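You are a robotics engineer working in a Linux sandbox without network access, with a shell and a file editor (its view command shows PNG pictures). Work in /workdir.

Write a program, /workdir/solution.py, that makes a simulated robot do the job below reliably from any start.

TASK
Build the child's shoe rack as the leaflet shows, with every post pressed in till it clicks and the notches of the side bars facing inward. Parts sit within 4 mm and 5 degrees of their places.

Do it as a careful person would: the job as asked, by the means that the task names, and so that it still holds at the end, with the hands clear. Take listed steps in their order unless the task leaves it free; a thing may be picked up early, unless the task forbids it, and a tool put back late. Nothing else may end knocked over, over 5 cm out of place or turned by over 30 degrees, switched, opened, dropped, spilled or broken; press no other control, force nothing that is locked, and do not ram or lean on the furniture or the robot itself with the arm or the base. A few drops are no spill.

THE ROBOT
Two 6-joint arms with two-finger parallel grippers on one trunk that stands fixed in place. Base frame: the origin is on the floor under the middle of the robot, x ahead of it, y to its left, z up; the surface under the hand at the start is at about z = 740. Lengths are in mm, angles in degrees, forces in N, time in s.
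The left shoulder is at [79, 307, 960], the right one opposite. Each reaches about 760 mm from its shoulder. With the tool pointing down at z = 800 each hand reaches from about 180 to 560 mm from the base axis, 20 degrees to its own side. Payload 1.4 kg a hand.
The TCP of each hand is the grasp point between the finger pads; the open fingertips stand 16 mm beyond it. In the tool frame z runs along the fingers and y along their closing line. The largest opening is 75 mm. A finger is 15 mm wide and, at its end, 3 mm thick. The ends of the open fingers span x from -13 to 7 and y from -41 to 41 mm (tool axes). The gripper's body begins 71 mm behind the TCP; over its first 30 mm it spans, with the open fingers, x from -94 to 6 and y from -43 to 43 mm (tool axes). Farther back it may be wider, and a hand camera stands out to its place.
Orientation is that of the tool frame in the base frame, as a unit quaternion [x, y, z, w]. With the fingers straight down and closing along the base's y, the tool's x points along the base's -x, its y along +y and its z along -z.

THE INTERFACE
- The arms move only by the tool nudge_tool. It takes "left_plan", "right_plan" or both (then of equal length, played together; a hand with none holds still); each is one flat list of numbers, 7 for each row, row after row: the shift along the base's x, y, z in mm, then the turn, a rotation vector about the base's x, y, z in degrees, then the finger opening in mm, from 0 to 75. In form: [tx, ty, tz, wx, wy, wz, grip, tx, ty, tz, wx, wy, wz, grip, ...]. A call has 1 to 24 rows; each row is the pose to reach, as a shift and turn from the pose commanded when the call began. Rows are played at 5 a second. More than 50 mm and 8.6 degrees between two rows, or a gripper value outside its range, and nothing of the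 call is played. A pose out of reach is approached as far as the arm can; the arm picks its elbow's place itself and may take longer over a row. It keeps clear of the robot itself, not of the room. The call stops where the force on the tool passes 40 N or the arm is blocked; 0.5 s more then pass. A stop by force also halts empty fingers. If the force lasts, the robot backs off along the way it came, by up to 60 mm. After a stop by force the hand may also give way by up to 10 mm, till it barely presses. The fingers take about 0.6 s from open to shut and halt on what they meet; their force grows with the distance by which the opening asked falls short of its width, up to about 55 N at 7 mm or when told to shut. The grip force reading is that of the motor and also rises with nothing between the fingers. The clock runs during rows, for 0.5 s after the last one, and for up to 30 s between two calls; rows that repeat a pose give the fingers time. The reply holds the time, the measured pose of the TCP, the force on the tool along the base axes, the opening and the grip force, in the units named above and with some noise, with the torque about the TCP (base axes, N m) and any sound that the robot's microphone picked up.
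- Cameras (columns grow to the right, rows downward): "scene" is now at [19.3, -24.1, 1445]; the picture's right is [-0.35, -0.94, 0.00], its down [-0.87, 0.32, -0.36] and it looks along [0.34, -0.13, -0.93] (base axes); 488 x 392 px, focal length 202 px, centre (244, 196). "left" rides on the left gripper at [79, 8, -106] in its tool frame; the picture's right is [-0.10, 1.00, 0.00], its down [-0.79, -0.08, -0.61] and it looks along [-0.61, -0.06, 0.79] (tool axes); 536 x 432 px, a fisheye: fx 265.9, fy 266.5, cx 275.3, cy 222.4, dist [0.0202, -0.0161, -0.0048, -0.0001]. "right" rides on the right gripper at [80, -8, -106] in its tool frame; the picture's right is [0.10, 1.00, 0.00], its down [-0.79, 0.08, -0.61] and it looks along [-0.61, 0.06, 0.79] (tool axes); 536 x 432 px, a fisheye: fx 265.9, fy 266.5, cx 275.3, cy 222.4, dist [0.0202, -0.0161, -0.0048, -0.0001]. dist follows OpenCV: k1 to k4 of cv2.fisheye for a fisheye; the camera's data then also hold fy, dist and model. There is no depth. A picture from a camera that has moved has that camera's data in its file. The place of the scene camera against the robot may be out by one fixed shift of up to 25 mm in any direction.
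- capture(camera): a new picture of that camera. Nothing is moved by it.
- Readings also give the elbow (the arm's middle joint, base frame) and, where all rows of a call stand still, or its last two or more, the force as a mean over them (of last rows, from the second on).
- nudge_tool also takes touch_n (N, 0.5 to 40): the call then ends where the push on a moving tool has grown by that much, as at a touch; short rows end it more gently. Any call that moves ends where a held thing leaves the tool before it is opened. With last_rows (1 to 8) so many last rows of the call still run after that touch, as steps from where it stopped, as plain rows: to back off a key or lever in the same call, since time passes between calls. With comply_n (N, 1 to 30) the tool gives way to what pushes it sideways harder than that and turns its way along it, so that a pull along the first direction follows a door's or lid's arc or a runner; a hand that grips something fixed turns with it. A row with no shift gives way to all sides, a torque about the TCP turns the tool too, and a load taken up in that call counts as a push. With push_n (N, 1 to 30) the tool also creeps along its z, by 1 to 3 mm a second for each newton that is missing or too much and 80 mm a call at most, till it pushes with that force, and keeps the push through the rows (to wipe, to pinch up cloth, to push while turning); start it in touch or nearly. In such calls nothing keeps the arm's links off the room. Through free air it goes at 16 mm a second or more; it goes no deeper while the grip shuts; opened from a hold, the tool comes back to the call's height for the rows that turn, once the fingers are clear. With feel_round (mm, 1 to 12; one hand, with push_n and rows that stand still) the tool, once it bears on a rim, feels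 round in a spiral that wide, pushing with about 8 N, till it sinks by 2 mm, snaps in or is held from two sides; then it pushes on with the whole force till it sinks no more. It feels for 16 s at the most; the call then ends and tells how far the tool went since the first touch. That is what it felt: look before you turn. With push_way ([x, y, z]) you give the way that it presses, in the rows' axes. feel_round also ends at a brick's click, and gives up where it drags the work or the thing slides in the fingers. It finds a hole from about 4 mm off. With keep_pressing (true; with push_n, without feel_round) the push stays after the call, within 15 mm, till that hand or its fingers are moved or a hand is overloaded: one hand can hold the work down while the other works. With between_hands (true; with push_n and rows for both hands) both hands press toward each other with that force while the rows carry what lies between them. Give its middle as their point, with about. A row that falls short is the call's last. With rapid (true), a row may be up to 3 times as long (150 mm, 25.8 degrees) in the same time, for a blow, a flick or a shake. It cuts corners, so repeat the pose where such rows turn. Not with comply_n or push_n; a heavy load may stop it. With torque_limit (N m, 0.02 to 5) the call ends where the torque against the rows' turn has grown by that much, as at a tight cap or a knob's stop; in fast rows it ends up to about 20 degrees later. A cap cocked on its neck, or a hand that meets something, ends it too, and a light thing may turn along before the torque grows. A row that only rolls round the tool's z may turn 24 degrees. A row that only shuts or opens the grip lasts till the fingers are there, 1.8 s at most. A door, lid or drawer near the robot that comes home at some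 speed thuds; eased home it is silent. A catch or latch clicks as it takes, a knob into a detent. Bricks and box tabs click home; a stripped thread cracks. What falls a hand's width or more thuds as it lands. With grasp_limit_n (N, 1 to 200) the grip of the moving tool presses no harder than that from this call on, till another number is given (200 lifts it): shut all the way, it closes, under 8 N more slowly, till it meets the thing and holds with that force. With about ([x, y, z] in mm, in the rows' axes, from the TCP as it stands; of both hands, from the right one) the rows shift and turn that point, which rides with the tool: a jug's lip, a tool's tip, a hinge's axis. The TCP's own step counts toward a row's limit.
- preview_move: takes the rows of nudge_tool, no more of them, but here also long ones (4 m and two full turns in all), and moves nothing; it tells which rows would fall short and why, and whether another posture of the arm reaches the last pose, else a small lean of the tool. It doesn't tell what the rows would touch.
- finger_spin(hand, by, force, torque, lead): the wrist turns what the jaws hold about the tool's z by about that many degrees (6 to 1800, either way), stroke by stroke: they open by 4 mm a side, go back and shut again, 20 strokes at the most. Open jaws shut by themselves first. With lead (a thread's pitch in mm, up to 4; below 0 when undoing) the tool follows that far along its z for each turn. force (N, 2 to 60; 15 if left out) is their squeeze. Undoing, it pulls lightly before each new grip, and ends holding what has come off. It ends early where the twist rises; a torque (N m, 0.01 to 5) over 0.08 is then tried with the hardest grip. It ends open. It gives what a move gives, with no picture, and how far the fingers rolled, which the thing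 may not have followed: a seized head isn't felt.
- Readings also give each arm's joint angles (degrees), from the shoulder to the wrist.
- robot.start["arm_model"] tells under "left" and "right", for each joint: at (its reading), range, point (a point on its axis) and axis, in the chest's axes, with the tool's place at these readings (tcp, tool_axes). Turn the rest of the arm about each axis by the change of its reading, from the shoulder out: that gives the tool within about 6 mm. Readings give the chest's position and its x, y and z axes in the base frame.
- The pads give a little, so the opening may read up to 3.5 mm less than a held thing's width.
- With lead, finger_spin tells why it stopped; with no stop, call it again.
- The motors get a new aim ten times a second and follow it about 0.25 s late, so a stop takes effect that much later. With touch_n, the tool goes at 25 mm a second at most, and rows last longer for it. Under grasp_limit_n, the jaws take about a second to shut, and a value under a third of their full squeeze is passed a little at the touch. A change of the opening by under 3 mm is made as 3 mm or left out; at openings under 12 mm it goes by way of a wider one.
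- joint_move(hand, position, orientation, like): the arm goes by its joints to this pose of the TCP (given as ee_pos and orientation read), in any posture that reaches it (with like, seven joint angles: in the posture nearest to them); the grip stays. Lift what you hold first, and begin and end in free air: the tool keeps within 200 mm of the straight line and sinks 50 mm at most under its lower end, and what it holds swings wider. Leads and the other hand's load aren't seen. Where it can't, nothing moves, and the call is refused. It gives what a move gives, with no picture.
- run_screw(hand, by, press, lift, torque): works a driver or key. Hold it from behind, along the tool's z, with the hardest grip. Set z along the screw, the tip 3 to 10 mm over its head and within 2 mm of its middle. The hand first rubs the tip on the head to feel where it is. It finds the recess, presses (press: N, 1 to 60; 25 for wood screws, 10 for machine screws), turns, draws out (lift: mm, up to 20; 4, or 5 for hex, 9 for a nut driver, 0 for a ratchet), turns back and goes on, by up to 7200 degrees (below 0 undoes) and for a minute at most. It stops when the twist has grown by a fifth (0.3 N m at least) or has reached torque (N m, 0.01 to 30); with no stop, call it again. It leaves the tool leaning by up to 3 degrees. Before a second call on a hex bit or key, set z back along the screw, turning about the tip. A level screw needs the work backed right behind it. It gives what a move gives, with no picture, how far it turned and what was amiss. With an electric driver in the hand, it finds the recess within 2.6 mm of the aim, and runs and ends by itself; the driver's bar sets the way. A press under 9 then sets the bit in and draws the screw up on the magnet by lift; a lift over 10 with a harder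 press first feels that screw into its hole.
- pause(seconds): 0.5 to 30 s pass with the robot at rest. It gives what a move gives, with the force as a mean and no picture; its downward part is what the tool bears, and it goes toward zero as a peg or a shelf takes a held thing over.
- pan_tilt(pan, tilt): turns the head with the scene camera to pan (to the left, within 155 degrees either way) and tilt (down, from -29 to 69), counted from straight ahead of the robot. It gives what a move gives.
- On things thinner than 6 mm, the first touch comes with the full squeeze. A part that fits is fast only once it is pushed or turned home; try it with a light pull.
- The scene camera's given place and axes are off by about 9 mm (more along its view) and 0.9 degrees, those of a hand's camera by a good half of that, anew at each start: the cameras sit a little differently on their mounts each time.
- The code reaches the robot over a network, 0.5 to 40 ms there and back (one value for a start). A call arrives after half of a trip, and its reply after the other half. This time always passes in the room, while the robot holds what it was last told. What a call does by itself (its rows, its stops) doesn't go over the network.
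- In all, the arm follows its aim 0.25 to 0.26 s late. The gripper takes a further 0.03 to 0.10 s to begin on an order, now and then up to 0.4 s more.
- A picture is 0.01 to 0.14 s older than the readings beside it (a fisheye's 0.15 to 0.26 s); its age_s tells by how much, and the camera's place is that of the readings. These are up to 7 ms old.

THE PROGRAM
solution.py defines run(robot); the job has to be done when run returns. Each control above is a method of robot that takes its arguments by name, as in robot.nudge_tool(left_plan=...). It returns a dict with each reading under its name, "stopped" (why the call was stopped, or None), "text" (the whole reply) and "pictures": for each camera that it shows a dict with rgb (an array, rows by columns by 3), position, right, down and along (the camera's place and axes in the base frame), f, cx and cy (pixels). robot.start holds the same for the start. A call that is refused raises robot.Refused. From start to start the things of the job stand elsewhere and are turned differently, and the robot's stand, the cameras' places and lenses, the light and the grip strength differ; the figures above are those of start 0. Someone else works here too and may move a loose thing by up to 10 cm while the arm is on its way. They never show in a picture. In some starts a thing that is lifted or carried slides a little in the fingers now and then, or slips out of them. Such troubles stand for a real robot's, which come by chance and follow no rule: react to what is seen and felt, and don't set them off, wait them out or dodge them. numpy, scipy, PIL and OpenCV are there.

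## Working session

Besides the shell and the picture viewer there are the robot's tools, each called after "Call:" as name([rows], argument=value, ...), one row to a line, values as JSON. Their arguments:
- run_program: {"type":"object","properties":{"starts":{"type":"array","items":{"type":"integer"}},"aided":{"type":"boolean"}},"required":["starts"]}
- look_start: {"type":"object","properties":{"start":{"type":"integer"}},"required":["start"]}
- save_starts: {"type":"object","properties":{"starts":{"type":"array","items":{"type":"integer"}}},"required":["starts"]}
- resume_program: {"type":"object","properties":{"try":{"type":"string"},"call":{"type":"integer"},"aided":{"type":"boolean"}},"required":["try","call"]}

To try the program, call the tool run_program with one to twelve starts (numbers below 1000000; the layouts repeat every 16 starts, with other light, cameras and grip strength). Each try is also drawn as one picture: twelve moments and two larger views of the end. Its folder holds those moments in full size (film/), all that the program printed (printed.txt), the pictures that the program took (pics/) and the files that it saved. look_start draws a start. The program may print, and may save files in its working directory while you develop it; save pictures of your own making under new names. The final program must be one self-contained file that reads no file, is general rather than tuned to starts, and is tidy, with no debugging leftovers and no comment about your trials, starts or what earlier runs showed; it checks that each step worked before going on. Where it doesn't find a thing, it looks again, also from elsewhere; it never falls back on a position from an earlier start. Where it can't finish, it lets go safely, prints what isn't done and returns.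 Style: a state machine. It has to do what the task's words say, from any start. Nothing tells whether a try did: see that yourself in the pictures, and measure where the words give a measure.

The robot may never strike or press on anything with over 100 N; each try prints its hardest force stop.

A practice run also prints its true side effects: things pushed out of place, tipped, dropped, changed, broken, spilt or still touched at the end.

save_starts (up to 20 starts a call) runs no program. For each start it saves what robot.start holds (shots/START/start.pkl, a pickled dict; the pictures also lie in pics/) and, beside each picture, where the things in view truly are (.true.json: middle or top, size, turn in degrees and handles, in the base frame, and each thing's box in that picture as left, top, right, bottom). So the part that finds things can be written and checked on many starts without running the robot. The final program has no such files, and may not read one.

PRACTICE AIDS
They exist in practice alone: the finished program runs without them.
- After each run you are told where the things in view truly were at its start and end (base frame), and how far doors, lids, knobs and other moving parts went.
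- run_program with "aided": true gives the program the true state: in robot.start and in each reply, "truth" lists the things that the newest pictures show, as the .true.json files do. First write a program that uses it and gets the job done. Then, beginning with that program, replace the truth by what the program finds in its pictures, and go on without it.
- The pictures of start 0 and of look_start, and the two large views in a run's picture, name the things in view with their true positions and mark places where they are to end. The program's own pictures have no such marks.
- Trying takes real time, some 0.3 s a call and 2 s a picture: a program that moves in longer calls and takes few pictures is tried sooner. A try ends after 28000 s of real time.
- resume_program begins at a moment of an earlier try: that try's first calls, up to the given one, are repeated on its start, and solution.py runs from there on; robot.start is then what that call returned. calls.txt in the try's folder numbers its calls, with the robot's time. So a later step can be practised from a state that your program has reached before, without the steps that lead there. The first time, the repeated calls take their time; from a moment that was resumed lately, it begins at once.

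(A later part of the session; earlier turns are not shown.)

View /workdir/v/a.png

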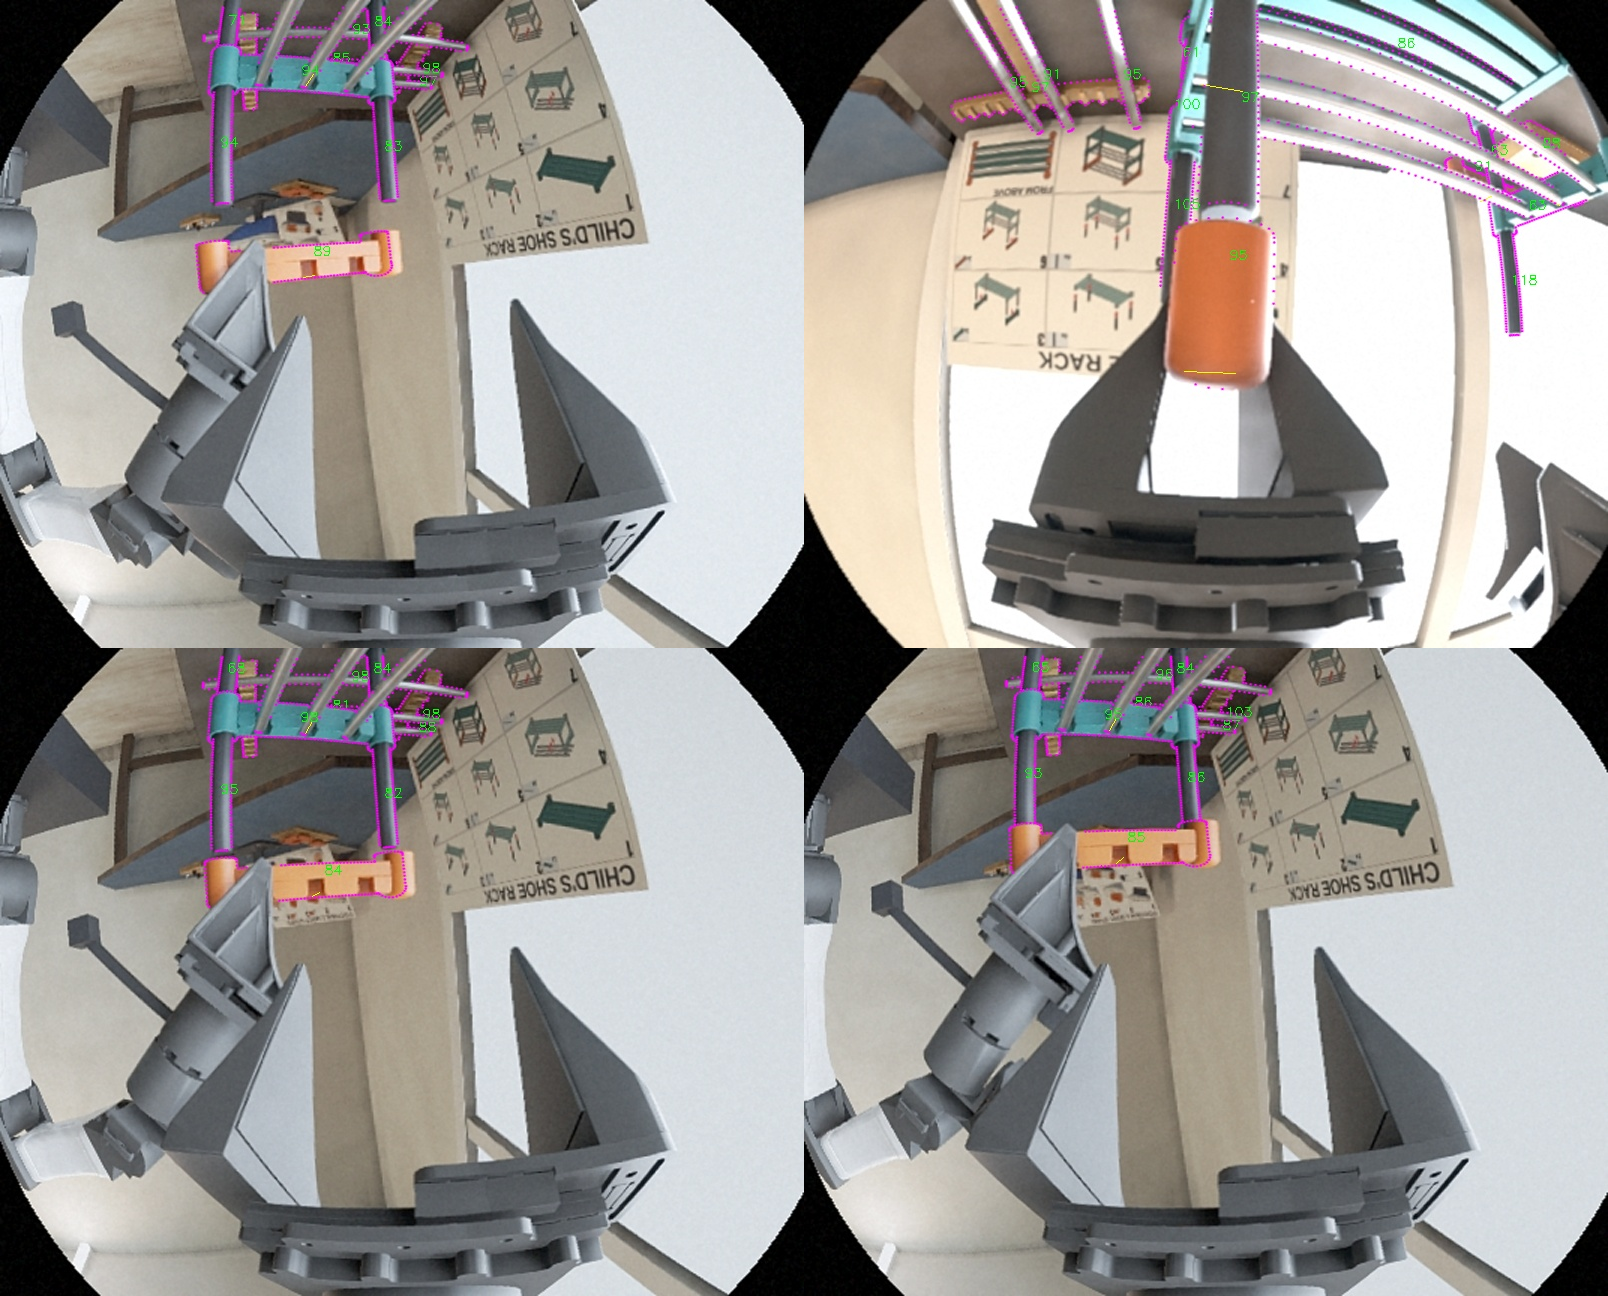

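```bash
cd /workdir && cat dev/t66.py dev/common.py; cat src/c_belief.py
```

```text
from common import *
# re-filters each insertion with the present code
np.set_printoptions(precision=1,floatmode='fixed',sign=' ')
NEW={s.name:s.pose for st in leaflet() for s in st}
def refilter(run,kinds,verbose=True):
    f=folder(run); S=true_shelves(f); ev=events(f); out=[]; last=None
    for i,a in enumerate(ev):
        if not a.endswith('_fit.pkl'): continue
        looks=list(itertools.takewhile(lambda x:'look' in os.path.basename(x),ev[i+1:])); res=ev[i+1+len(looks)] if i+1+len(looks)<len(ev) else ''
        job=load_obj(a); b=job.belief; p=job.move.part
        if p.kind not in kinds or job.seat.name==last: continue
        last=job.seat.name
        for s in itertools.chain(*job.steps):
            s.pose=NEW[s.name]
            if s.part: b.put(s.part,b.shelf.pose@s.pose,SEATED,b.shelf)
        line=f'{run} {job.seat.name[:21]:21} {p.hand[0]}'; e=None
        for k,l in enumerate(looks):
            n=number(l); j=load_obj(l); h,pic=picture(f,n)
            if abs(j.misfit(j.move.part,j.belief.shelf.pose@j.seat.pose)[:,2].mean())<job.seat.depth: break
            for hand in HANDS:
                if norm(j.belief.q[hand]-b.q[hand])>1e-6: b.moved(hand,j.belief.q[hand],j.belief.lean[hand],j.belief.opening[hand])
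            if k==0: b.unsettle(p); b.unsettle(b.shelf,.5)
            elif abs(job.misfit(p,b.shelf.pose@job.seat.pose)[:,2].mean())<job.seat.depth+18: b.unsettle(p,.3)
            class R:
                def capture(s,camera): return {'pictures':{h:pic}}
            job.robot=R(); job.arms[h].wait=lambda:None; job.sight.discover=lambda *a:None; job.look(h)
            c=[x for x in truth_of(f,n) if NAMES.get(x['name']) is p.kind]
            if not c: line+=f" | {n}{h[0]} inhand {p.pose[:3,3]} uz{job.unsure(p,[2]):.1f}"; continue
            T=b.where(p); t=min(c,key=lambda x:norm(np.array(x['centre'])-middle(p.kind,T)))
            d=apply(inv(b.shelf.pose),middle(p.kind,T))-apply(inv(S[n]),t['centre'])
            if norm(d)>=30: line+=f" | {n}{h[0]} inhand {p.pose[:3,3]} uz{job.unsure(p,[2]):.1f}"
            else:
                e=d; line+=f" | {n}{h[0]} {e} u{job.unsure(p):.1f}"
                yaw=0 if p.kind is POST else (heading((inv(b.shelf.pose)@T)[:3,:3]@p.kind.axis)-(t['yaw']-heading(S[n][:3,0])))%180-90; line+=' y%.1f'%yaw
        if verbose: print(line,'OK' if 'secure' in res else 'FAIL',flush=True)
        if e is not None: out.append(np.r_[e,job.unsure(p),yaw])
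    return out
if __name__=='__main__':
    kinds={'p':(POST,),'b':BARS,'r':(RAIL,)}[sys.argv[1][0]]
    E=np.array([e for run in sys.argv[2:] for e in refilter(run,kinds,'q' not in sys.argv[1])])
    np.set_printoptions(precision=2); print('mean',E.mean(0),'std',E.std(0),'lateral rms %.2f max %.2f'%(np.sqrt(np.mean(E[:,:2]**2)*2),norm(E[:,:2]).max()))
import sys,pickle,subprocess,importlib,time,json,os
sys.path[:0]=['/workdir','/workdir/dev']
subprocess.run([sys.executable,'/workdir/build.py','/workdir/dev/lib.py','/workdir/dev/snap.py'],check=True)
from lib import *
import lib
from mont import mont
np.set_printoptions(precision=2,suppress=True,linewidth=200)
def overlay(sight,view,things=None,s=2,fits=None):
    b=sight.belief; img=cv2.resize((255*(view.rgb/255)**.8)[:,:,::-1].astype(np.uint8),None,fx=s,fy=s,interpolation=cv2.INTER_CUBIC)
    for t in things or b.known():
        X=inv(b.camera(view.name))@b.where(t); P,o=sight.outline(view,t.kind,X,sight.surroundings(view.name,[t]))
        for u in (view.pixels(apply(X,P))+.5)*s-.5: cv2.circle(img,tuple(np.round(u*16).astype(int)),14,(255,0,255),-1,cv2.LINE_AA,4)
        if t.kind in BARS:
            u=(view.pixels(apply(X,[[0,0,34],[22,0,34]]))*s).astype(int); cv2.line(img,tuple(u[0]),tuple(u[1]),(0,255,255),2)
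        if fits and fits.get(t):
            u=(view.pixels(apply(X,P.mean(0) if len(P) else np.zeros(3)))*s).astype(int); cv2.putText(img,'%d'%(100*fits[t].share),tuple(u),0,.5,(0,255,0),1)
    return img
NAMES={'bottom shelf':SHELF,'rack post':POST,'rack rail':RAIL,'middle side bar':MIDDLE_BAR,'top side bar':TOP_BAR}
def errors(b,truth):
    out=[]
    for tr in truth:
        k=NAMES.get(tr['name']); c=[t for t in b.known() if t.kind is k]
        if k is None: continue
        if not c: out.append((tr['name'],None,None)); continue
        d=[apply(b.where(t),k.shape.ball[:3]*(k is not SHELF)+[0,0,13*(k is SHELF)])-tr['centre'] for t in c]; i=np.argmin(norm(np.array(d)))
        out.append((tr['name'],d[i],c[i]))
    return out
import glob
def folder(run):
    r,_,s=str(run).partition('.'); return glob.glob(f'/workdir/runs/{int(r):03d}_start{s or "*"}')[0]
ST=pickle.load(open('/workdir/shots/0/start.pkl','rb')); FIELDS={}
def snap(run,n,kind='look'):
    f=glob.glob(f'{folder(run)}/snaps/{kind}{n:03d}*.pkl') if kind=='look' else glob.glob(f'{folder(run)}/snaps/state{n:03d}_{kind}.pkl')
    job=load_obj(f[0])
    if not FIELDS: FIELDS.update(Planner(job.belief,job.room,job.sight,ST).fields)
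    job.planner.fields=FIELDS
    job.folder=os.path.dirname(os.path.dirname(f[0])); return job
def picture(folder,n):
    looks=sorted(glob.glob(f'{folder}/snaps/look*.pkl')); pics=sorted((f for f in glob.glob(f'{folder}/pics/*.png') if 'scene' not in f and '/000_' not in f),key=lambda f:int(os.path.basename(f).split('_')[0]))
    f=pics[len(pics)-len(looks)+looks.index(f'{folder}/snaps/look{n:03d}.pkl')]; p=json.load(open(f[:-4]+'.json')); p['rgb']=cv2.imread(f)[:,:,::-1]; return f[:-4].split('_')[-1],p
import re
def events(f):
    return sorted(glob.glob(f+'/snaps/look*.pkl')+glob.glob(f+'/snaps/state*.pkl'),key=lambda x:(int(re.findall(r'\d{3,}',os.path.basename(x))[0]),os.path.getmtime(x)))
def number(a): return int(re.findall(r'\d{3,}',os.path.basename(a))[0])
def truth_of(f,n): return pickle.load(open(f'{f}/snaps/truth{n:03d}.pkl','rb'))
def true_shelves(f):
    """look number -> true shelf pose, refined by the built parts"""
    seats=[s for st in leaflet() for s in st if s.kind is not RAIL and s.pose[2,3]<120]; groups={}; key=None; keys={}
    for a in sorted(glob.glob(f+'/snaps/truth*.pkl'),key=number):
        t=pickle.load(open(a,'rb')); s=next((x for x in t if x['name']=='bottom shelf'),None)
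        if s: key=(s['centre'][0],s['centre'][1],s['yaw'])
        keys[number(a)]=key
        if key: groups.setdefault(key,set()).update((x['name'],*x['centre']) for x in t if x['tilt'] in(0,180) and x['name'] in('rack post','middle side bar'))
    out={}
    for key,items in groups.items():
        S=at(key[0],key[1],740)@turn('z',key[2]+(180 if np.sin(key[2]*DEG)<0 else 0)); A=[np.zeros(2)]; B=[np.zeros(2)]
        for name,*c in items:
            p=apply(inv(S),c)
            for s in seats:
                if NAMES[name] is s.kind and norm(p[:2]-s.pose[:2,3])<3 and abs(p[2]-(67 if s.kind is POST else 128))<1: A.append(s.pose[:2,3]); B.append(p[:2])
        A,B=np.array(A),np.array(B); J=np.zeros((len(A),2,3)); J[:,0,0]=J[:,1,1]=1; J[:,0,2]=-A[:,1]; J[:,1,2]=A[:,0]
        J=np.vstack([J.reshape(-1,3),[0,0,1/DEG]]); x=np.linalg.lstsq(J,np.r_[(B-A).ravel(),0],rcond=None)[0]; out[key]=S@at(x[0],x[1])@turn('z',x[2]/DEG)
    return {n:out.get(k) for n,k in keys.items()}
def middle(kind,T): return apply(T,kind.shape.ball[:3])
# ---------------------------------------------------------------- what is believed about the arms and the things

class Thing:
    """One thing of the kit. Its pose is None while it is not found, and counts from the tool while it is held."""

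    def __init__(self, kind, slot):
        self.kind, self.slot = kind, slot
        self.pose = self.hand = self.base = None
        self.built = False
        self.side = 0.0
        self.seen = self.misses = self.searches = 0
        self.last_seen = np.array([400.0, 300.0])


class Belief:
    """A Kalman filter over the errors of both arms' joints, the cameras' mounts and the poses of the things.

    A joint truly stands at its reading plus an offset, its play, its sag under the arm's weight and a slow drift.
    """

    PLAY = np.array([0.22, 0.16, 0.1, 0.08, 0.12, 0.1]) * DEG
    SAG = np.array([0, 0.1, 0.1, 0.5, 0.5, 0]) * DEG
    USUAL_TORQUE = np.array([0, 7, 5.5, 0.5, 0, 0])
    DRIFT = np.array([0.12, 0.12, 0.15, 0.15, 0.15, 0.15]) * DEG

    def __init__(self, start):
        self.kin = {hand: Kinematics(start, hand) for hand in HANDS}
        self.joints = {"left": slice(0, 24), "right": slice(24, 48)}
        self.lenses = {"left": slice(48, 54), "right": slice(54, 60), "scene": slice(60, 66)}
        self.things = [Thing(kind, slice(66 + 6 * i, 72 + 6 * i)) for i, kind in enumerate(KIT)]
        self.shelf = self.things[0]
        self.size = self.things[-1].slot.stop
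        self.P = np.zeros((self.size, self.size))
        self.errors = {hand: np.r_[np.zeros(6), self.PLAY, self.SAG, np.zeros(6)] for hand in HANDS}
        self.mounts = dict(MOUNTS, scene=np.eye(4))
        self.q, self.lean, self.opening = {}, {}, {}
        for hand in HANDS:
            deviations = np.r_[np.full(6, 1.8 * DEG), np.full(6, 0.06 * DEG), 0.7 * self.SAG, self.DRIFT]
            self.P[self.joints[hand], self.joints[hand]] = np.diag(deviations ** 2)
            self.P[self.lenses[hand], self.lenses[hand]] = spread([2.5, 2.5, 7], 0.35)

    def of(self, *kinds):
        return [t for t in self.things if t.kind in kinds]

    def known(self):
        return [t for t in self.things if t.pose is not None]

    def held(self, hand):
        return next((t for t in self.things if t.hand == hand), None)

    def group(self, thing):
        """The thing and all that stands in it."""
        return [thing] + [t for t in self.known() if t.base is thing]

    # The arms.

    def moved(self, hand, q, lean, opening):
        """Takes new joint readings, and the side (-1 to 1) toward which each joint was last driven."""
        if hand in self.q:
            keep = np.exp(-norm(q - self.q[hand]) / (60 * DEG))
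            drift = np.arange(self.size)[self.joints[hand]][18:]
            self.errors[hand][18:] *= keep
            self.P[drift] *= keep
            self.P[:, drift] *= keep
            self.P[drift, drift] += (1.02 - keep ** 2) * self.DRIFT ** 2 + (0.04 * DEG * (lean - self.lean[hand])) ** 2
        self.q[hand], self.lean[hand], self.opening[hand] = q, lean, opening

    def jolt(self, hand, size=1.0):
        """The arm is bent by a touch, or springs back from one."""
        drift = np.arange(self.size)[self.joints[hand]][18:]
        self.P[drift, drift] += (size * self.DRIFT) ** 2

    def distrust(self, hand):
        offsets = np.arange(self.size)[self.joints[hand]][:6]
        self.P[offsets, offsets] += (0.8 * DEG) ** 2

    def head_at(self, T):
        slot = self.lenses["scene"]
        self.mounts["scene"], self.P[slot], self.P[:, slot] = T, 0, 0
        self.P[slot, slot] = spread(16, 0.7)

    def error_terms(self, hand, q, lean):
        sag = self.kin[hand].weight_torque(q) - self.USUAL_TORQUE
        return np.hstack([np.eye(6), np.diag(-lean), np.diag(sag), np.eye(6)])

    def joint_error(self, hand, q, lean):
        return self.error_terms(hand, q, lean) @ self.errors[hand]

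    def angles(self, hand):
        return self.q[hand] + self.joint_error(hand, self.q[hand], self.lean[hand])

    def tool(self, hand):
        return self.kin[hand].forward(self.angles(hand))

    def arm(self, hand):
        return arm_balls(self.kin[hand], self.angles(hand), self.opening[hand])[0]

    # Poses, and how they move (as twists in the base frame) with the filter's state.

    def camera(self, name):
        return self.tool(name) @ self.mounts[name] if name in HANDS else self.mounts[name]

    def where(self, thing):
        return self.tool(thing.hand) @ thing.pose if thing.hand else thing.pose

    def hand_moves(self, hand):
        moves = np.zeros((6, self.size))
        if hand in HANDS:
            terms = self.error_terms(hand, self.q[hand], self.lean[hand])
            moves[:, self.joints[hand]] = self.kin[hand].jacobian(self.angles(hand), np.zeros(3)) @ terms
        return moves

    def camera_moves(self, name):
        moves = self.hand_moves(name)
        moves[:, self.lenses[name]] = adjoint(self.camera(name))
        return moves

    def thing_moves(self, thing):
        moves = self.hand_moves(thing.hand)
        moves[:, thing.slot] = adjoint(self.where(thing))
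        return moves

    def doubt(self, thing, moves):
        """Covariance of the thing's pose, in its own axes, against something that moves as given."""
        A = adjoint(inv(self.where(thing))) @ (self.thing_moves(thing) - moves)
        return A @ self.P @ A.T

    # Measurements.

    def observe(self, residual, information, slope):
        """Weighs in a cost r' H r / 2 + slope' r; residual() gives the twist r and its derivative by the state."""
        total = np.zeros(self.size)
        for _ in range(3):
            r, A = residual()
            PA = self.P @ A.T
            gain = PA @ np.linalg.inv(np.eye(6) + information @ A @ PA)
            step = -gain @ (information @ (r - A @ total) + slope) - total
            total += step
            for hand in HANDS:
                self.errors[hand] += step[self.joints[hand]]
            for name, slot in self.lenses.items():
                self.mounts[name] = self.mounts[name] @ twist(step[slot])
            for thing in self.known():
                thing.pose = thing.pose @ twist(step[thing.slot])
            if np.abs(A @ step)[:3].max() < 1.5 and np.abs(A @ step)[3:].max() < 0.5 * DEG:
                break
        self.P -= gain @ information @ PA.T
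        self.P = (self.P + self.P.T) / 2

    def observe_thing(self, name, thing, fit):
        def residual():
            T = self.where(thing)
            moves = self.thing_moves(thing) - self.camera_moves(name)
            return local(self.camera(name) @ fit.pose, T), adjoint(inv(T)) @ moves
        self.observe(residual, fit.information, fit.slope)

    def observe_mount(self, hand, mount, information, slope):
        self.observe(lambda: (local(mount, self.mounts[hand]), np.eye(self.size)[self.lenses[hand]]), information, slope)

    # Things that are moved.

    def derive(self, thing, A, noise):
        """From now on the thing's error is A times the state, plus noise."""
        rows = A @ self.P
        self.P[thing.slot], self.P[:, thing.slot] = rows, rows.T
        self.P[thing.slot, thing.slot] = rows @ A.T + noise

    def put(self, thing, T, noise, base=None):
        """Sets a thing, with all that stands in it, down at T: by itself or fixed to a base."""
        riders = [(rider, inv(thing.pose) @ rider.pose) for rider in self.group(thing)[1:]]
        thing.pose, thing.hand, thing.base, thing.misses = T, None, base, 0
        moves = self.thing_moves(base) if base else np.zeros((6, self.size))
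        self.derive(thing, adjoint(inv(T)) @ moves, noise)
        for rider, seat in riders:
            self.put(rider, T @ seat, SEATED, thing)

    def loosen(self, thing, frame, covariance):
        """The thing, with all that stands in it, may have moved by a twist in the axes of the frame."""
        A = np.zeros((self.size, 6))
        for member in self.group(thing):
            A[member.slot] = adjoint(inv(self.where(member)) @ frame)
        self.P += A @ covariance @ A.T

    def unsettle(self, thing, size=1.0):
        """Allows for a thing having slid: between the jaws if it is held, else on what it stands on."""
        if thing.hand:
            frame, doubt = self.tool(thing.hand), spread([3, 0.2, 3], [0.3, 3, 0.3])
            doubt += carried(spread([0, 0, 4], 0), np.eye(4), frame)
        else:
            frame, doubt = at(*thing.pose[:3, 3]), spread([2, 2, 0.02], [0.01, 0.01, 150 / thing.kind.length])
        self.loosen(thing, frame, doubt * size ** 2)

    def hand_to(self, thing, hand):
        """The thing stays where it is, and rides with the hand (or, for None, with nothing) from now on."""
        T = self.where(thing)
        self.derive(thing, adjoint(inv(T)) @ (self.thing_moves(thing) - self.hand_moves(hand)), 0)
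        thing.pose, thing.hand, thing.base = inv(self.tool(hand)) @ T if hand else T, hand, None

    def clamp(self, thing):
        """The jaws have centred the held thing and laid it against their faces."""
        R, y = thing.pose[:3, :3], np.array([0, 1.0, 0])
        if thing.kind.round:
            T = aligned(R[:, 2], unit(R[:, 2] * [1, 0, 1])) @ thing.pose
        else:
            face = R[:, 0] if abs(R[1, 0]) > abs(R[1, 2]) else R[:, 2]
            T = aligned(face, np.sign(face[1]) * y) @ thing.pose
        thing.pose = shifted(T, -y * apply(T, thing.kind.shape.ball[:3])[1])
        A = adjoint(thing.pose)
        free = np.linalg.solve(A, np.diag([1, 0, 1, 0, 1, 0]) @ A)
        noise = carried(spread([1, 0.25, 1], [0.3, 1.5, 0.3]), np.eye(4), thing.pose)
        self.derive(thing, free @ np.eye(self.size)[thing.slot], noise)

    def turn_round(self, thing):
        """A bar's notches are on its other side."""
        thing.pose = thing.pose @ turn("z", 180)
        self.derive(thing, adjoint(turn("z", 180)) @ np.eye(self.size)[thing.slot], 0)

    def lose(self, thing):
        thing.last_seen, thing.searches = self.where(thing)[:2, 3], 0
        thing.pose = thing.hand = thing.base = None
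        thing.built, thing.side, thing.misses = False, 0.0, 0
```

```bash
cd /workdir && ls runs | tr '\n' ' '; du -sh runs; df -h /workdir | tail -1; grep -n "BAR = \|^POST\|^RAIL" src/b_shapes.py; time python dev/t66.py b 26.3 26.10 | cut -c1-260
```

```text
002_start7 003_start4 004_start4 005_start4 006_start4 007_start4 008_start4 009_start4 010_start4 011_start4 012_start0 012_start14 012_start3 012_start9 013_start0 014_start4 015_start4 016_start4 017_start4 018_start1 019_start1 020_start1 021_start0 021_start2 021_start3 021_start5 022_start1 022_start10 022_start14 022_start4 022_start6 022_start7 022_start8 022_start9 023_start0 023_start11 023_start12 023_start13 023_start14 023_start15 023_start2 023_start3 023_start5 023_start6 023_start7 023_start9 024_start0 024_start11 024_start12 024_start13 024_start14 024_start15 024_start2 024_start3 024_start5 024_start6 024_start7 024_start9 025_start0 025_start1 025_start10 025_start12 025_start2 025_start3 025_start4 025_start5 025_start6 025_start7 025_start8 025_start9 026_start0 026_start10 026_start11 026_start12 026_start13 026_start14 026_start15 026_start23 026_start3 026_start5 026_start6 026_start9 6.9G	runs
/dev/vda        252G  8.6G   73G  11% /
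127:POST_MIDDLE, STOREY, BAR_FOOT, RAIL_MIDDLE = 67.0, 122.0, 108.0, 134.0
185:POST = Kind("post", Rod(8, 118), "black", "z", [at(0, 0, 8) @ turn("y", 90)], 16, 0.25)
186:RAIL = Kind("rail", Rod(6, 320), "silver", "z", [at(0, 0, 6) @ turn("y", 90)], 12, 0.6)
187:MIDDLE_BAR = Kind("middle bar", bar_shape(False), "teal", "y", bar_rests(40), 18.4, 0.4)
188:TOP_BAR = Kind("top bar", bar_shape(True), "orange", "y", bar_rests(38), 18.4, 0.4)
26.3 right middle bar      r | 224r [-0.9 -0.9  0.1] u1.5 y-0.1 | 228l [ 0.1 -0.1 -0.1] u0.8 y0.1 | 233r [-0.4 -1.5  0.3] u1.1 y-0.5 | 235l [-0.0 -0.4  0.8] u0.8 y-0.5 OK
26.3 left middle bar       l | 257l [-0.5 -1.3  0.4] u1.7 y-0.4 | 261r [ 1.7  0.5 -0.5] u0.8 y0.2 | 266l [ 0.0  0.6 -1.3] u1.1 y0.6 | 268r [ 0.1  0.0  0.1] u0.7 y0.7 FAIL
26.3 right top bar         r | 551r [-1.3 -7.6 -1.7] u5.5 y-0.6 | 555l [-0.3 -1.3 -0.1] u1.2 y0.2 | 558r [-0.1 -1.2 -0.8] u1.4 y-0.2 | 560l [-0.3 -0.2 -0.5] u1.0 y-0.2 OK
26.3 left top bar          l | 602l [-3.6 -2.9  0.3] u4.8 y-2.1 | 606r [-1.6  0.2  0.4] u0.9 y-1.1 | 610l [-2.5 -6.0  8.5] u4.7 y-1.4 | 612r [-0.7  0.3  0.1] u0.9 y0.2 OK
26.10 right middle bar      r | 261r [-1.1 -0.4  0.8] u1.6 y-0.2 | 265l [-0.5  0.1 -0.3] u0.9 y-0.2 | 268r [-0.4  0.2 -0.1] u1.1 y-0.2 | 270l [-0.3  0.9 -0.7] u0.7 y-0.2 FAIL
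26.10 left middle bar       r | 392r [-1.3 -0.6 -1.6] u1.6 y-0.8 | 396l [-1.3 -0.1 -0.3] u0.9 y-0.6 | 400r [-1.6 -0.0  0.4] u1.1 y0.1 | 402l [-1.9  0.2 -0.1] u0.8 y0.2 OK
26.10 left top bar          l | 667l [ 0.7  0.1 -0.5] u1.6 y0.1 | 671r [ 1.9  1.2  0.3] u0.9 y1.0 | 675l [ 1.2  0.4  0.2] u1.1 y1.4 | 677r [ 1.5  0.1  0.3] u0.8 y1.5 OK
26.10 right top bar         r | 706r [-1.1 -0.5  0.8] u1.6 y0.1 | 710l [-2.1  1.0 -0.1] u0.8 y-0.7 | 713r [-2.2  0.8  1.1] u1.0 y-1.0 | 715l [-2.6  0.9 -0.4] u0.7 y-1.4 FAIL
mean [-0.52  0.22 -0.04  0.81  0.04] std [ 1.17  0.44  0.46  0.08  0.79] lateral rms 1.37 max 2.71
real	0m15.400s
user	0m15.059s
sys	0m0.399s
```

```bash
cd /workdir && cat > dev/t100.py <<'EOF'
from common import *
# collects pictures of bars (held, seen by the other hand; or loose / built) with their believed poses
out=[]
for f in sorted(glob.glob('/workdir/runs/02[456]_*')):
    run=f.split('/')[-1]; run=run[1:3]+'.'+run.split('start')[1]
    L=open(f+'/trace.txt').read().split('\n'); state=None; seen=set()
    for l in L:
        m=re.match(r'#(\d+) (\w+): (.*?) ?(\(|$)',l)
        if m: state,seat=m[2],m[3]; hand=re.search(r"\('(\w+)'",l); hand=hand and hand[1]
        m=re.match(r'    look #(\d+) (\w+)',l)
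        if m and state=='fit' and 'bar' in seat and m[2]!=hand and seat not in seen:
            seen.add(seat); n=int(m[1])
            try: job=snap(run,n); h,pic=picture(f,n)
            except Exception as e: print(run,n,e); continue
            b=job.belief; p=job.move.part
            if not p.hand: continue
            v=job.sight.view(h,pic); X=inv(b.camera(h))@b.where(p); sur=job.sight.surroundings(h,[p]); d=b.doubt(p,b.camera_moves(h))
            fits=[job.sight.fit(v,p.kind,X,d,sur) for _ in range(4)]; fits=[x for x in fits if x]
            if not fits: continue
            best=max(fits,key=lambda x:x.share)
            out.append((run,n,p.kind.name,best.pose,best.share,d,[(k.name,T) for k,T in sur[0]],sur[1],pic,v.open))
print(len(out)); pickle.dump(out,open('/workdir/dev/barpics.pkl','wb'))
print(sorted((round(o[4],2),o[0],o[1],o[2]) for o in out)[:20])
EOF
time python dev/t100.py
```

```text
121
[(np.float64(0.4), '25.2', 220, 'middle bar'), (np.float64(0.65), '26.10', 396, 'middle bar'), (np.float64(0.67), '24.12', 504, 'top bar'), (np.float64(0.71), '25.12', 226, 'middle bar'), (np.float64(0.73), '26.11', 470, 'top bar'), (np.float64(0.73), '26.5', 235, 'middle bar'), (np.float64(0.74), '26.9', 540, 'top bar'), (np.float64(0.75), '26.12', 225, 'middle bar'), (np.float64(0.77), '24.12', 215, 'middle bar'), (np.float64(0.77), '25.7', 556, 'top bar'), (np.float64(0.77), '26.3', 606, 'top bar'), (np.float64(0.78), '25.5', 247, 'middle bar'), (np.float64(0.78), '26.14', 202, 'middle bar'), (np.float64(0.79), '25.12', 192, 'middle bar'), (np.float64(0.79), '26.11', 189, 'middle bar'), (np.float64(0.8), '24.6', 197, 'middle bar'), (np.float64(0.8), '25.10', 268, 'middle bar'), (np.float64(0.81), '24.13', 180, 'middle bar'), (np.float64(0.81), '24.5', 219, 'middle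 bar'), (np.float64(0.81), '24.5', 249, 'middle bar')]
real	0m21.001s
user	0m19.612s
sys	0m0.622s
```

```bash
cd /workdir && cat > dev/t101.py <<'EOF'
from common import *
# how often a fit from a wide prior ends in a wrong place, by signal
D=pickle.load(open('/workdir/dev/barpics.pkl','rb')); K={k.name:k for k in set(KIT)}
job=snap('26.3',555); sight=job.sight; base=lib.stand_out
def variant(cap):
    def f(rgb,colour):
        r,g=rgb[...,0],rgb[...,1]
        if cap and colour=='orange': return cap[1]*np.log(np.clip(r-g,0,cap[0])+25)
        if cap and colour=='teal': return cap[1]*np.log(np.clip(g-r,0,cap[0])+25)
        return base(rgb,colour)
    return f
for name,cap in eval(sys.argv[1]).items():
    lib.stand_out=variant(cap); res=[]; rng=np.random.default_rng(1); bad=collections.Counter()
    for run,n,kn,X,share,d,things,arms,pic,op in D:
        v=View('left',pic); v.open=op; k=K[kn]; sur=([(K[a],T) for a,T in things],arms); W=spread([3,5,4],[4,2,3])
        for i in range(5):
            st=X@twist(np.linalg.cholesky(W)@rng.normal(size=6)*.8); f=sight.fit(v,k,st,W,sur)
            if not f: continue
            e=norm(apply(f.pose,k.ends)-apply(X,k.ends)).max(); r=local(X,f.pose); c=r@f.information@r
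            res.append((k is TOP_BAR,e,c,f.share))
            if c>60: bad[f'{run}:{n}']+=1
    R=np.array(res)
    for t in (0,1):
        x=R[R[:,0]==t]; print(name,'top' if t else 'mid',len(x),'median e %.2f c %.1f; c>30 %d, >60 %d, >200 %d; share %.3f'%(np.median(x[:,1]),np.median(x[:,2]),(x[:,2]>30).sum(),(x[:,2]>60).sum(),(x[:,2]>200).sum(),x[:,3].mean()))
    print('   ',dict(bad),flush=True)
EOF
(python dev/t101.py "{'base':None,'c70':(70,.9)}" > /tmp/a.txt &  sleep 2; python dev/t101.py "{'c55':(55,.9),'c45':(45,1.1)}" >/tmp/b.txt; wait); cat /tmp/a.txt /tmp/b.txt
```

```text
base mid 340 median e 2.33 c 4.0; c>30 65, >60 61, >200 26; share 0.868
base top 265 median e 2.48 c 3.2; c>30 45, >60 39, >200 30; share 0.877
    {'24.11:526': 1, '24.12:179': 1, '24.12:504': 3, '24.12:559': 4, '24.13:180': 2, '24.14:188': 1, '24.14:234': 5, '24.5:219': 5, '24.5:249': 4, '24.5:579': 3, '24.5:614': 5, '24.9:185': 5, '25.1:218': 3, '25.1:264': 2, '25.1:533': 1, '25.1:563': 4, '25.10:268': 1, '25.10:770': 5, '25.12:192': 1, '25.12:226': 3, '25.3:242': 5, '25.3:514': 1, '25.5:280': 1, '25.6:197': 4, '25.7:556': 1, '25.9:182': 2, '26.10:396': 4, '26.11:189': 3, '26.11:470': 4, '26.12:187': 1, '26.12:552': 1, '26.23:581': 1, '26.5:235': 1, '26.5:285': 4, '26.6:250': 3, '26.9:540': 5}
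c70 mid 340 median e 2.19 c 3.6; c>30 53, >60 51, >200 20; share 0.870
c70 top 265 median e 2.47 c 3.1; c>30 41, >60 37, >200 29; share 0.876
    {'24.11:526': 1, '24.12:504': 4, '24.12:559': 4, '24.13:180': 1, '24.14:234': 5, '24.5:219': 5, '24.5:249': 3, '24.5:579': 4, '24.5:614': 5, '24.9:185': 5, '25.1:218': 2, '25.1:264': 2, '25.1:533': 1, '25.1:563': 4, '25.10:770': 5, '25.12:192': 1, '25.12:226': 2, '25.3:242': 5, '25.5:280': 1, '25.6:197': 3, '25.7:556': 1, '25.9:182': 1, '26.10:396': 5, '26.11:189': 3, '26.11:470': 3, '26.12:552': 1, '26.23:581': 1, '26.5:285': 4, '26.6:250': 3, '26.9:540': 3}
c55 mid 340 median e 2.36 c 4.2; c>30 62, >60 60, >200 27; share 0.867
c55 top 265 median e 2.57 c 4.0; c>30 47, >60 42, >200 34; share 0.862
    {'24.11:526': 1, '24.12:504': 5, '24.12:559': 3, '24.13:180': 2, '24.13:526': 2, '24.14:188': 1, '24.14:234': 5, '24.5:219': 5, '24.5:249': 5, '24.5:579': 2, '24.5:614': 5, '24.9:185': 4, '25.1:218': 3, '25.1:264': 2, '25.1:533': 1, '25.1:563': 4, '25.10:268': 1, '25.10:770': 4, '25.12:192': 1, '25.12:226': 3, '25.3:242': 5, '25.5:280': 1, '25.6:197': 4, '25.9:182': 2, '26.10:396': 5, '26.11:189': 3, '26.11:470': 4, '26.12:552': 3, '26.13:488': 2, '26.23:581': 1, '26.5:235': 1, '26.5:285': 4, '26.6:250': 3, '26.9:540': 5}
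c45 mid 340 median e 2.25 c 3.9; c>30 58, >60 56, >200 26; share 0.878
c45 top 265 median e 2.63 c 4.0; c>30 53, >60 49, >200 38; share 0.854
    {'24.11:526': 1, '24.12:504': 5, '24.12:559': 5, '24.13:180': 2, '24.14:234': 5, '24.5:219': 5, '24.5:249': 3, '24.5:579': 3, '24.5:614': 5, '24.9:185': 5, '25.1:218': 2, '25.1:264': 1, '25.1:533': 1, '25.1:563': 4, '25.10:770': 5, '25.12:192': 1, '25.12:226': 3, '25.3:242': 5, '25.5:247': 1, '25.5:280': 3, '25.6:197': 2, '25.7:556': 1, '25.9:182': 2, '26.10:396': 5, '26.11:189': 3, '26.11:470': 5, '26.12:187': 1, '26.12:225': 1, '26.12:552': 5, '26.13:488': 2, '26.23:581': 2, '26.5:285': 4, '26.6:250': 2, '26.9:540': 5}
```

```bash
cd /workdir && cat > dev/t102.py <<'EOF'
from common import *
D=pickle.load(open('/workdir/dev/barpics.pkl','rb')); K={k.name:k for k in set(KIT)}
job=snap('26.3',555); sight=job.sight; rng=np.random.default_rng(1); ims=[]
for run,n,kn,X,share,d,things,arms,pic,op in D:
    if f'{run}:{n}' not in sys.argv[1:]: continue
    v=View('left',pic); v.open=op; k=K[kn]; sur=([(K[a],T) for a,T in things],arms); W=spread([3,5,4],[4,2,3])
    f=sight.fit(v,k,X@twist(np.linalg.cholesky(W)@rng.normal(size=6)*.8),W,sur); s=3; half=83
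    img=cv2.resize((255*(v.rgb/255)**.8)[:,:,::-1].astype(np.uint8),None,fx=s,fy=s,interpolation=cv2.INTER_CUBIC)
    for Y,c in((X,(255,0,255)),(f.pose,(0,255,0))):
        P,o=sight.outline(v,k,Y,sur)
        for w in (v.pixels(apply(Y,P))+.5)*s-.5: cv2.circle(img,tuple(np.round(w*16).astype(int)),20,c,-1,cv2.LINE_AA,4)
    u=v.pixels(apply(X,[0,0,20])); img=cv2.copyMakeBorder(img,*[2*half*s]*4,0); x,y=(u*s).astype(int)+2*half*s; im=img[y-half*s:y+half*s,x-half*s:x+half*s].copy()
    r=local(X,f.pose); cv2.putText(im,f'{run}:{n} {share:.2f} {f.share:.2f}',(5,15),0,.5,(0,255,255),1); ims.append(im); print(run,n,r[:3],r[3:]/DEG,r@f.information@r)
mont(ims,'/workdir/v/a.png',3,1)
EOF
python dev/t102.py 24.14:234 24.5:219 24.5:614 24.9:185 25.10:770 25.3:242 26.10:396 26.9:540 24.12:559
```

```text
24.12 559 [-2.64  6.27 -0.31] [-1.47  1.45  8.31] 681.5962718410746
24.14 234 [-5.36 -0.75 -0.71] [-0.46  1.52  2.72] 120.55669937247302
24.5 219 [-6.69 -1.94 -1.77] [ 0.3   1.59 -1.01] 98.56175663000798
24.5 614 [-13.96   2.81  -3.87] [ 0.22  2.6  -0.31] 264.4713812505357
24.9 185 [-8.38 -0.94 -1.57] [-0.1   1.76  0.79] 226.962399521974
25.10 770 [-3.07 -1.36 -0.92] [-2.16  0.86  7.59] 200.00331772812532
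25.3 242 [-5.75 -4.15 -1.82] [ 1.01 -1.78 -3.48] 278.3316422644314
26.10 396 [ 3.35 -0.28 -0.73] [-0.58 -1.98 -3.31] 73.12634529184244
26.9 540 [-4.59 -0.91 -0.97] [-1.46  1.23  6.21] 149.58888749115894
```

View /workdir/v/a.png

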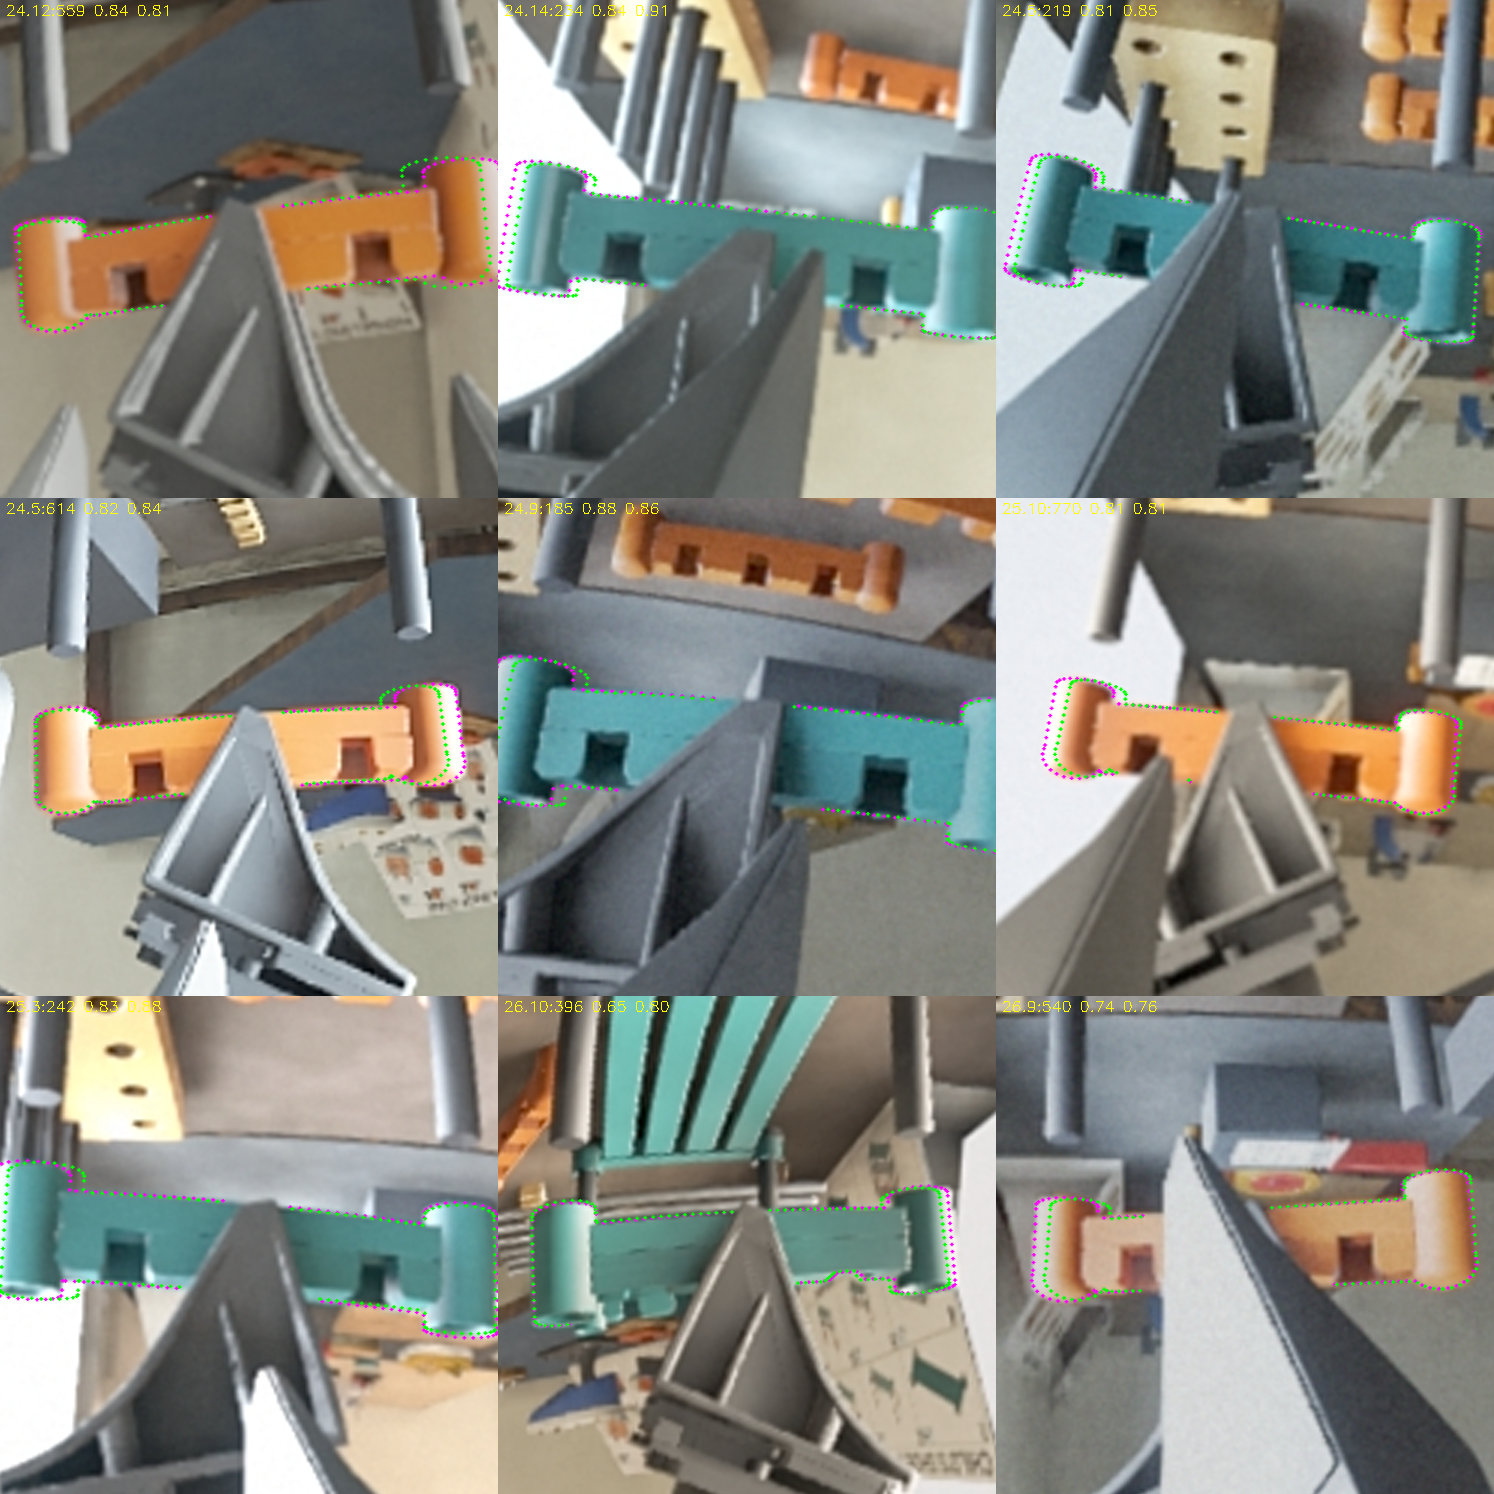

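```bash
cd /workdir && cat > dev/x.py <<'EOF'
from ed import sub
sub('src/d_sight.py', """        floor = carried(floor, at(*points.mean(0)), np.eye(4)) * max(1, norm(apply(X, points).mean(0)) / view.focal[0]) ** 2
""", """        ray = points.mean(0) - inv(X)[:3, 3]
        if kind in BARS:
            floor[:3, :3] += np.outer(ray, ray) * float(__import__('os').environ.get('A', 0)) ** 2
            floor[3:, 3:] += (np.eye(3) - np.outer(unit(ray), unit(ray))) * (float(__import__('os').environ.get('B', 0)) * DEG) ** 2
        floor = carried(floor, at(*points.mean(0)), np.eye(4)) * max(1, norm(ray) / view.focal[0]) ** 2
""",
"""        return offset + np.clip(np.clip(inside, -0.2, 1.2).sum(1) / 2 - 2.25, -1, 1), peak.any(1)
""", """        glare = near[:, -1].min(1) > float(__import__('os').environ.get('C', 999))
        return offset + np.clip(np.clip(inside, -0.2, 1.2).sum(1) / 2 - 2.25, -1, 1), peak.any(1) & ~glare
""")
EOF
(cd dev && python x.py); cat > dev/t103.py <<'EOF'
from t66 import *
runs=[f.split('/')[-1] for f in sorted(glob.glob('/workdir/runs/02[456]_*'))]; runs=[r[1:3]+'.'+r.split('start')[1] for r in runs]
for v in sys.argv[1:]:
    os.environ.update(dict(x.split('=') for x in v.split(',')))
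    E=[]; R=[]
    for run in runs:
        try: e=refilter(run,BARS,False)
        except Exception as ex: continue
        E+=e; R+=[run]*len(e)
    E=np.array(E); np.set_printoptions(precision=2); w=np.hypot(np.abs(E[:,0])+72*DEG*np.abs(E[:,4]),E[:,1])
    print(v,len(E),'mean',E.mean(0),'std',E.std(0),'worst foot rms %.2f, >2.5: %d >3.5: %d max %.1f'%(np.sqrt(np.mean(w**2)),(w>2.5).sum(),(w>3.5).sum(),w.max()),[(R[i],round(float(w[i]),1)) for i in np.argsort(-w)[:5]],flush=True)
EOF
export OMP_NUM_THREADS=1; (timeout 570 python dev/t103.py A=0,B=0,C=999 A=0.015,B=2.5,C=999 > /tmp/a.txt 2>&1 &  sleep 3; timeout 570 python dev/t103.py A=0,B=0,C=225 A=0.015,B=2.5,C=225 >/tmp/b.txt 2>&1; wait); cat /tmp/a.txt /tmp/b.txt
```

```text
A=0,B=0,C=999 115 mean [-0.31 -0.09 -0.14  0.82 -0.24] std [ 0.82  0.63  0.65  0.27  1.72] worst foot rms 2.74, >2.5: 6 >3.5: 4 max 24.2 [('25.2', 24.2), ('25.10', 6.0), ('26.10', 4.4), ('25.10', 3.9), ('25.10', 3.5)]
A=0.015,B=2.5,C=999 115 mean [-0.42 -0.07 -0.16  1.06 -0.34] std [ 0.76  0.65  0.68  0.43  1.72] worst foot rms 2.79, >2.5: 6 >3.5: 3 max 24.1 [('25.2', 24.1), ('25.3', 10.2), ('25.10', 3.7), ('26.3', 3.5), ('26.11', 2.8)]
A=0,B=0,C=225 115 mean [-0.33 -0.04 -0.01  0.85 -0.26] std [ 0.73  0.78  1.07  0.31  1.71] worst foot rms 2.71, >2.5: 7 >3.5: 4 max 24.2 [('25.2', 24.2), ('26.3', 5.6), ('25.10', 4.3), ('26.10', 4.0), ('25.10', 3.3)]
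A=0.015,B=2.5,C=225 115 mean [-0.36 -0.05 -0.03  1.09 -0.30] std [ 0.61  0.79  1.10  0.48  1.68] worst foot rms 2.64, >2.5: 4 >3.5: 2 max 24.1 [('25.2', 24.1), ('26.3', 5.1), ('26.3', 2.9), ('26.10', 2.6), ('26.11', 2.5)]
```

```bash
cd /workdir && cat > dev/x.py <<'EOF'
from ed import sub
sub('src/d_sight.py', """        glare = near[:, -1].min(1) > float(__import__('os').environ.get('C', 999))
        return offset + np.clip(np.clip(inside, -0.2, 1.2).sum(1) / 2 - 2.25, -1, 1), peak.any(1) & ~glare
""", """        return offset + np.clip(np.clip(inside, -0.2, 1.2).sum(1) / 2 - 2.25, -1, 1), peak.any(1)
""",
"""            offset, found = view.edges(uv, normal, kind.colour, reach)
""", """            offset, found = view.edges(uv, normal, kind.colour, reach)
            lit = out @ (self.belief.camera(view.name) @ X)[0, :3] > 0.6
            glare = lit & (sample(view.rgb, uv + (offset[:, None] + 2) * normal).min(1) > float(__import__('os').environ.get('C', 999))) & (kind in BARS)
""",
"weight = found * 4 * min(1, 80 / len(uv))", "weight = (found & ~glare) * 4 * min(1, 80 / len(uv))")
EOF
(cd dev && python x.py); export OMP_NUM_THREADS=1; (timeout 570 python dev/t103.py A=0.015,B=2.5,C=225 A=0.015,B=2.5,C=190 > /tmp/a.txt 2>&1 &  sleep 3; timeout 570 python dev/t103.py A=0.01,B=1.5,C=210 A=0.025,B=4,C=210 >/tmp/b.txt 2>&1; wait); cat /tmp/a.txt /tmp/b.txt
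```

```text
A=0.015,B=2.5,C=225 115 mean [-0.42 -0.12 -0.15  1.07 -0.33] std [ 0.81  0.64  0.66  0.43  1.72] worst foot rms 2.81, >2.5: 4 >3.5: 2 max 24.1 [('25.2', 24.1), ('25.3', 11.3), ('26.3', 3.5), ('26.11', 2.7), ('26.12', 2.3)]
A=0.015,B=2.5,C=190 115 mean [-0.38 -0.19 -0.12  1.07 -0.30] std [ 0.63  0.66  0.63  0.42  1.66] worst foot rms 2.59, >2.5: 4 >3.5: 3 max 23.6 [('25.2', 23.6), ('25.3', 3.6), ('26.3', 3.5), ('26.11', 3.1), ('26.12', 2.4)]
A=0.01,B=1.5,C=210 115 mean [-0.42 -0.18 -0.13  1.00 -0.33] std [ 0.80  0.64  0.63  0.36  1.71] worst foot rms 2.80, >2.5: 5 >3.5: 2 max 24.1 [('25.2', 24.1), ('25.3', 10.7), ('26.3', 3.0), ('26.11', 2.8), ('26.12', 2.5)]
A=0.025,B=4,C=210 115 mean [-0.39 -0.16 -0.13  1.13 -0.30] std [ 0.65  0.69  0.65  0.52  1.64] worst foot rms 2.57, >2.5: 4 >3.5: 3 max 23.1 [('25.2', 23.1), ('25.3', 4.9), ('26.3', 3.7), ('26.11', 2.6), ('24.12', 2.2)]
```

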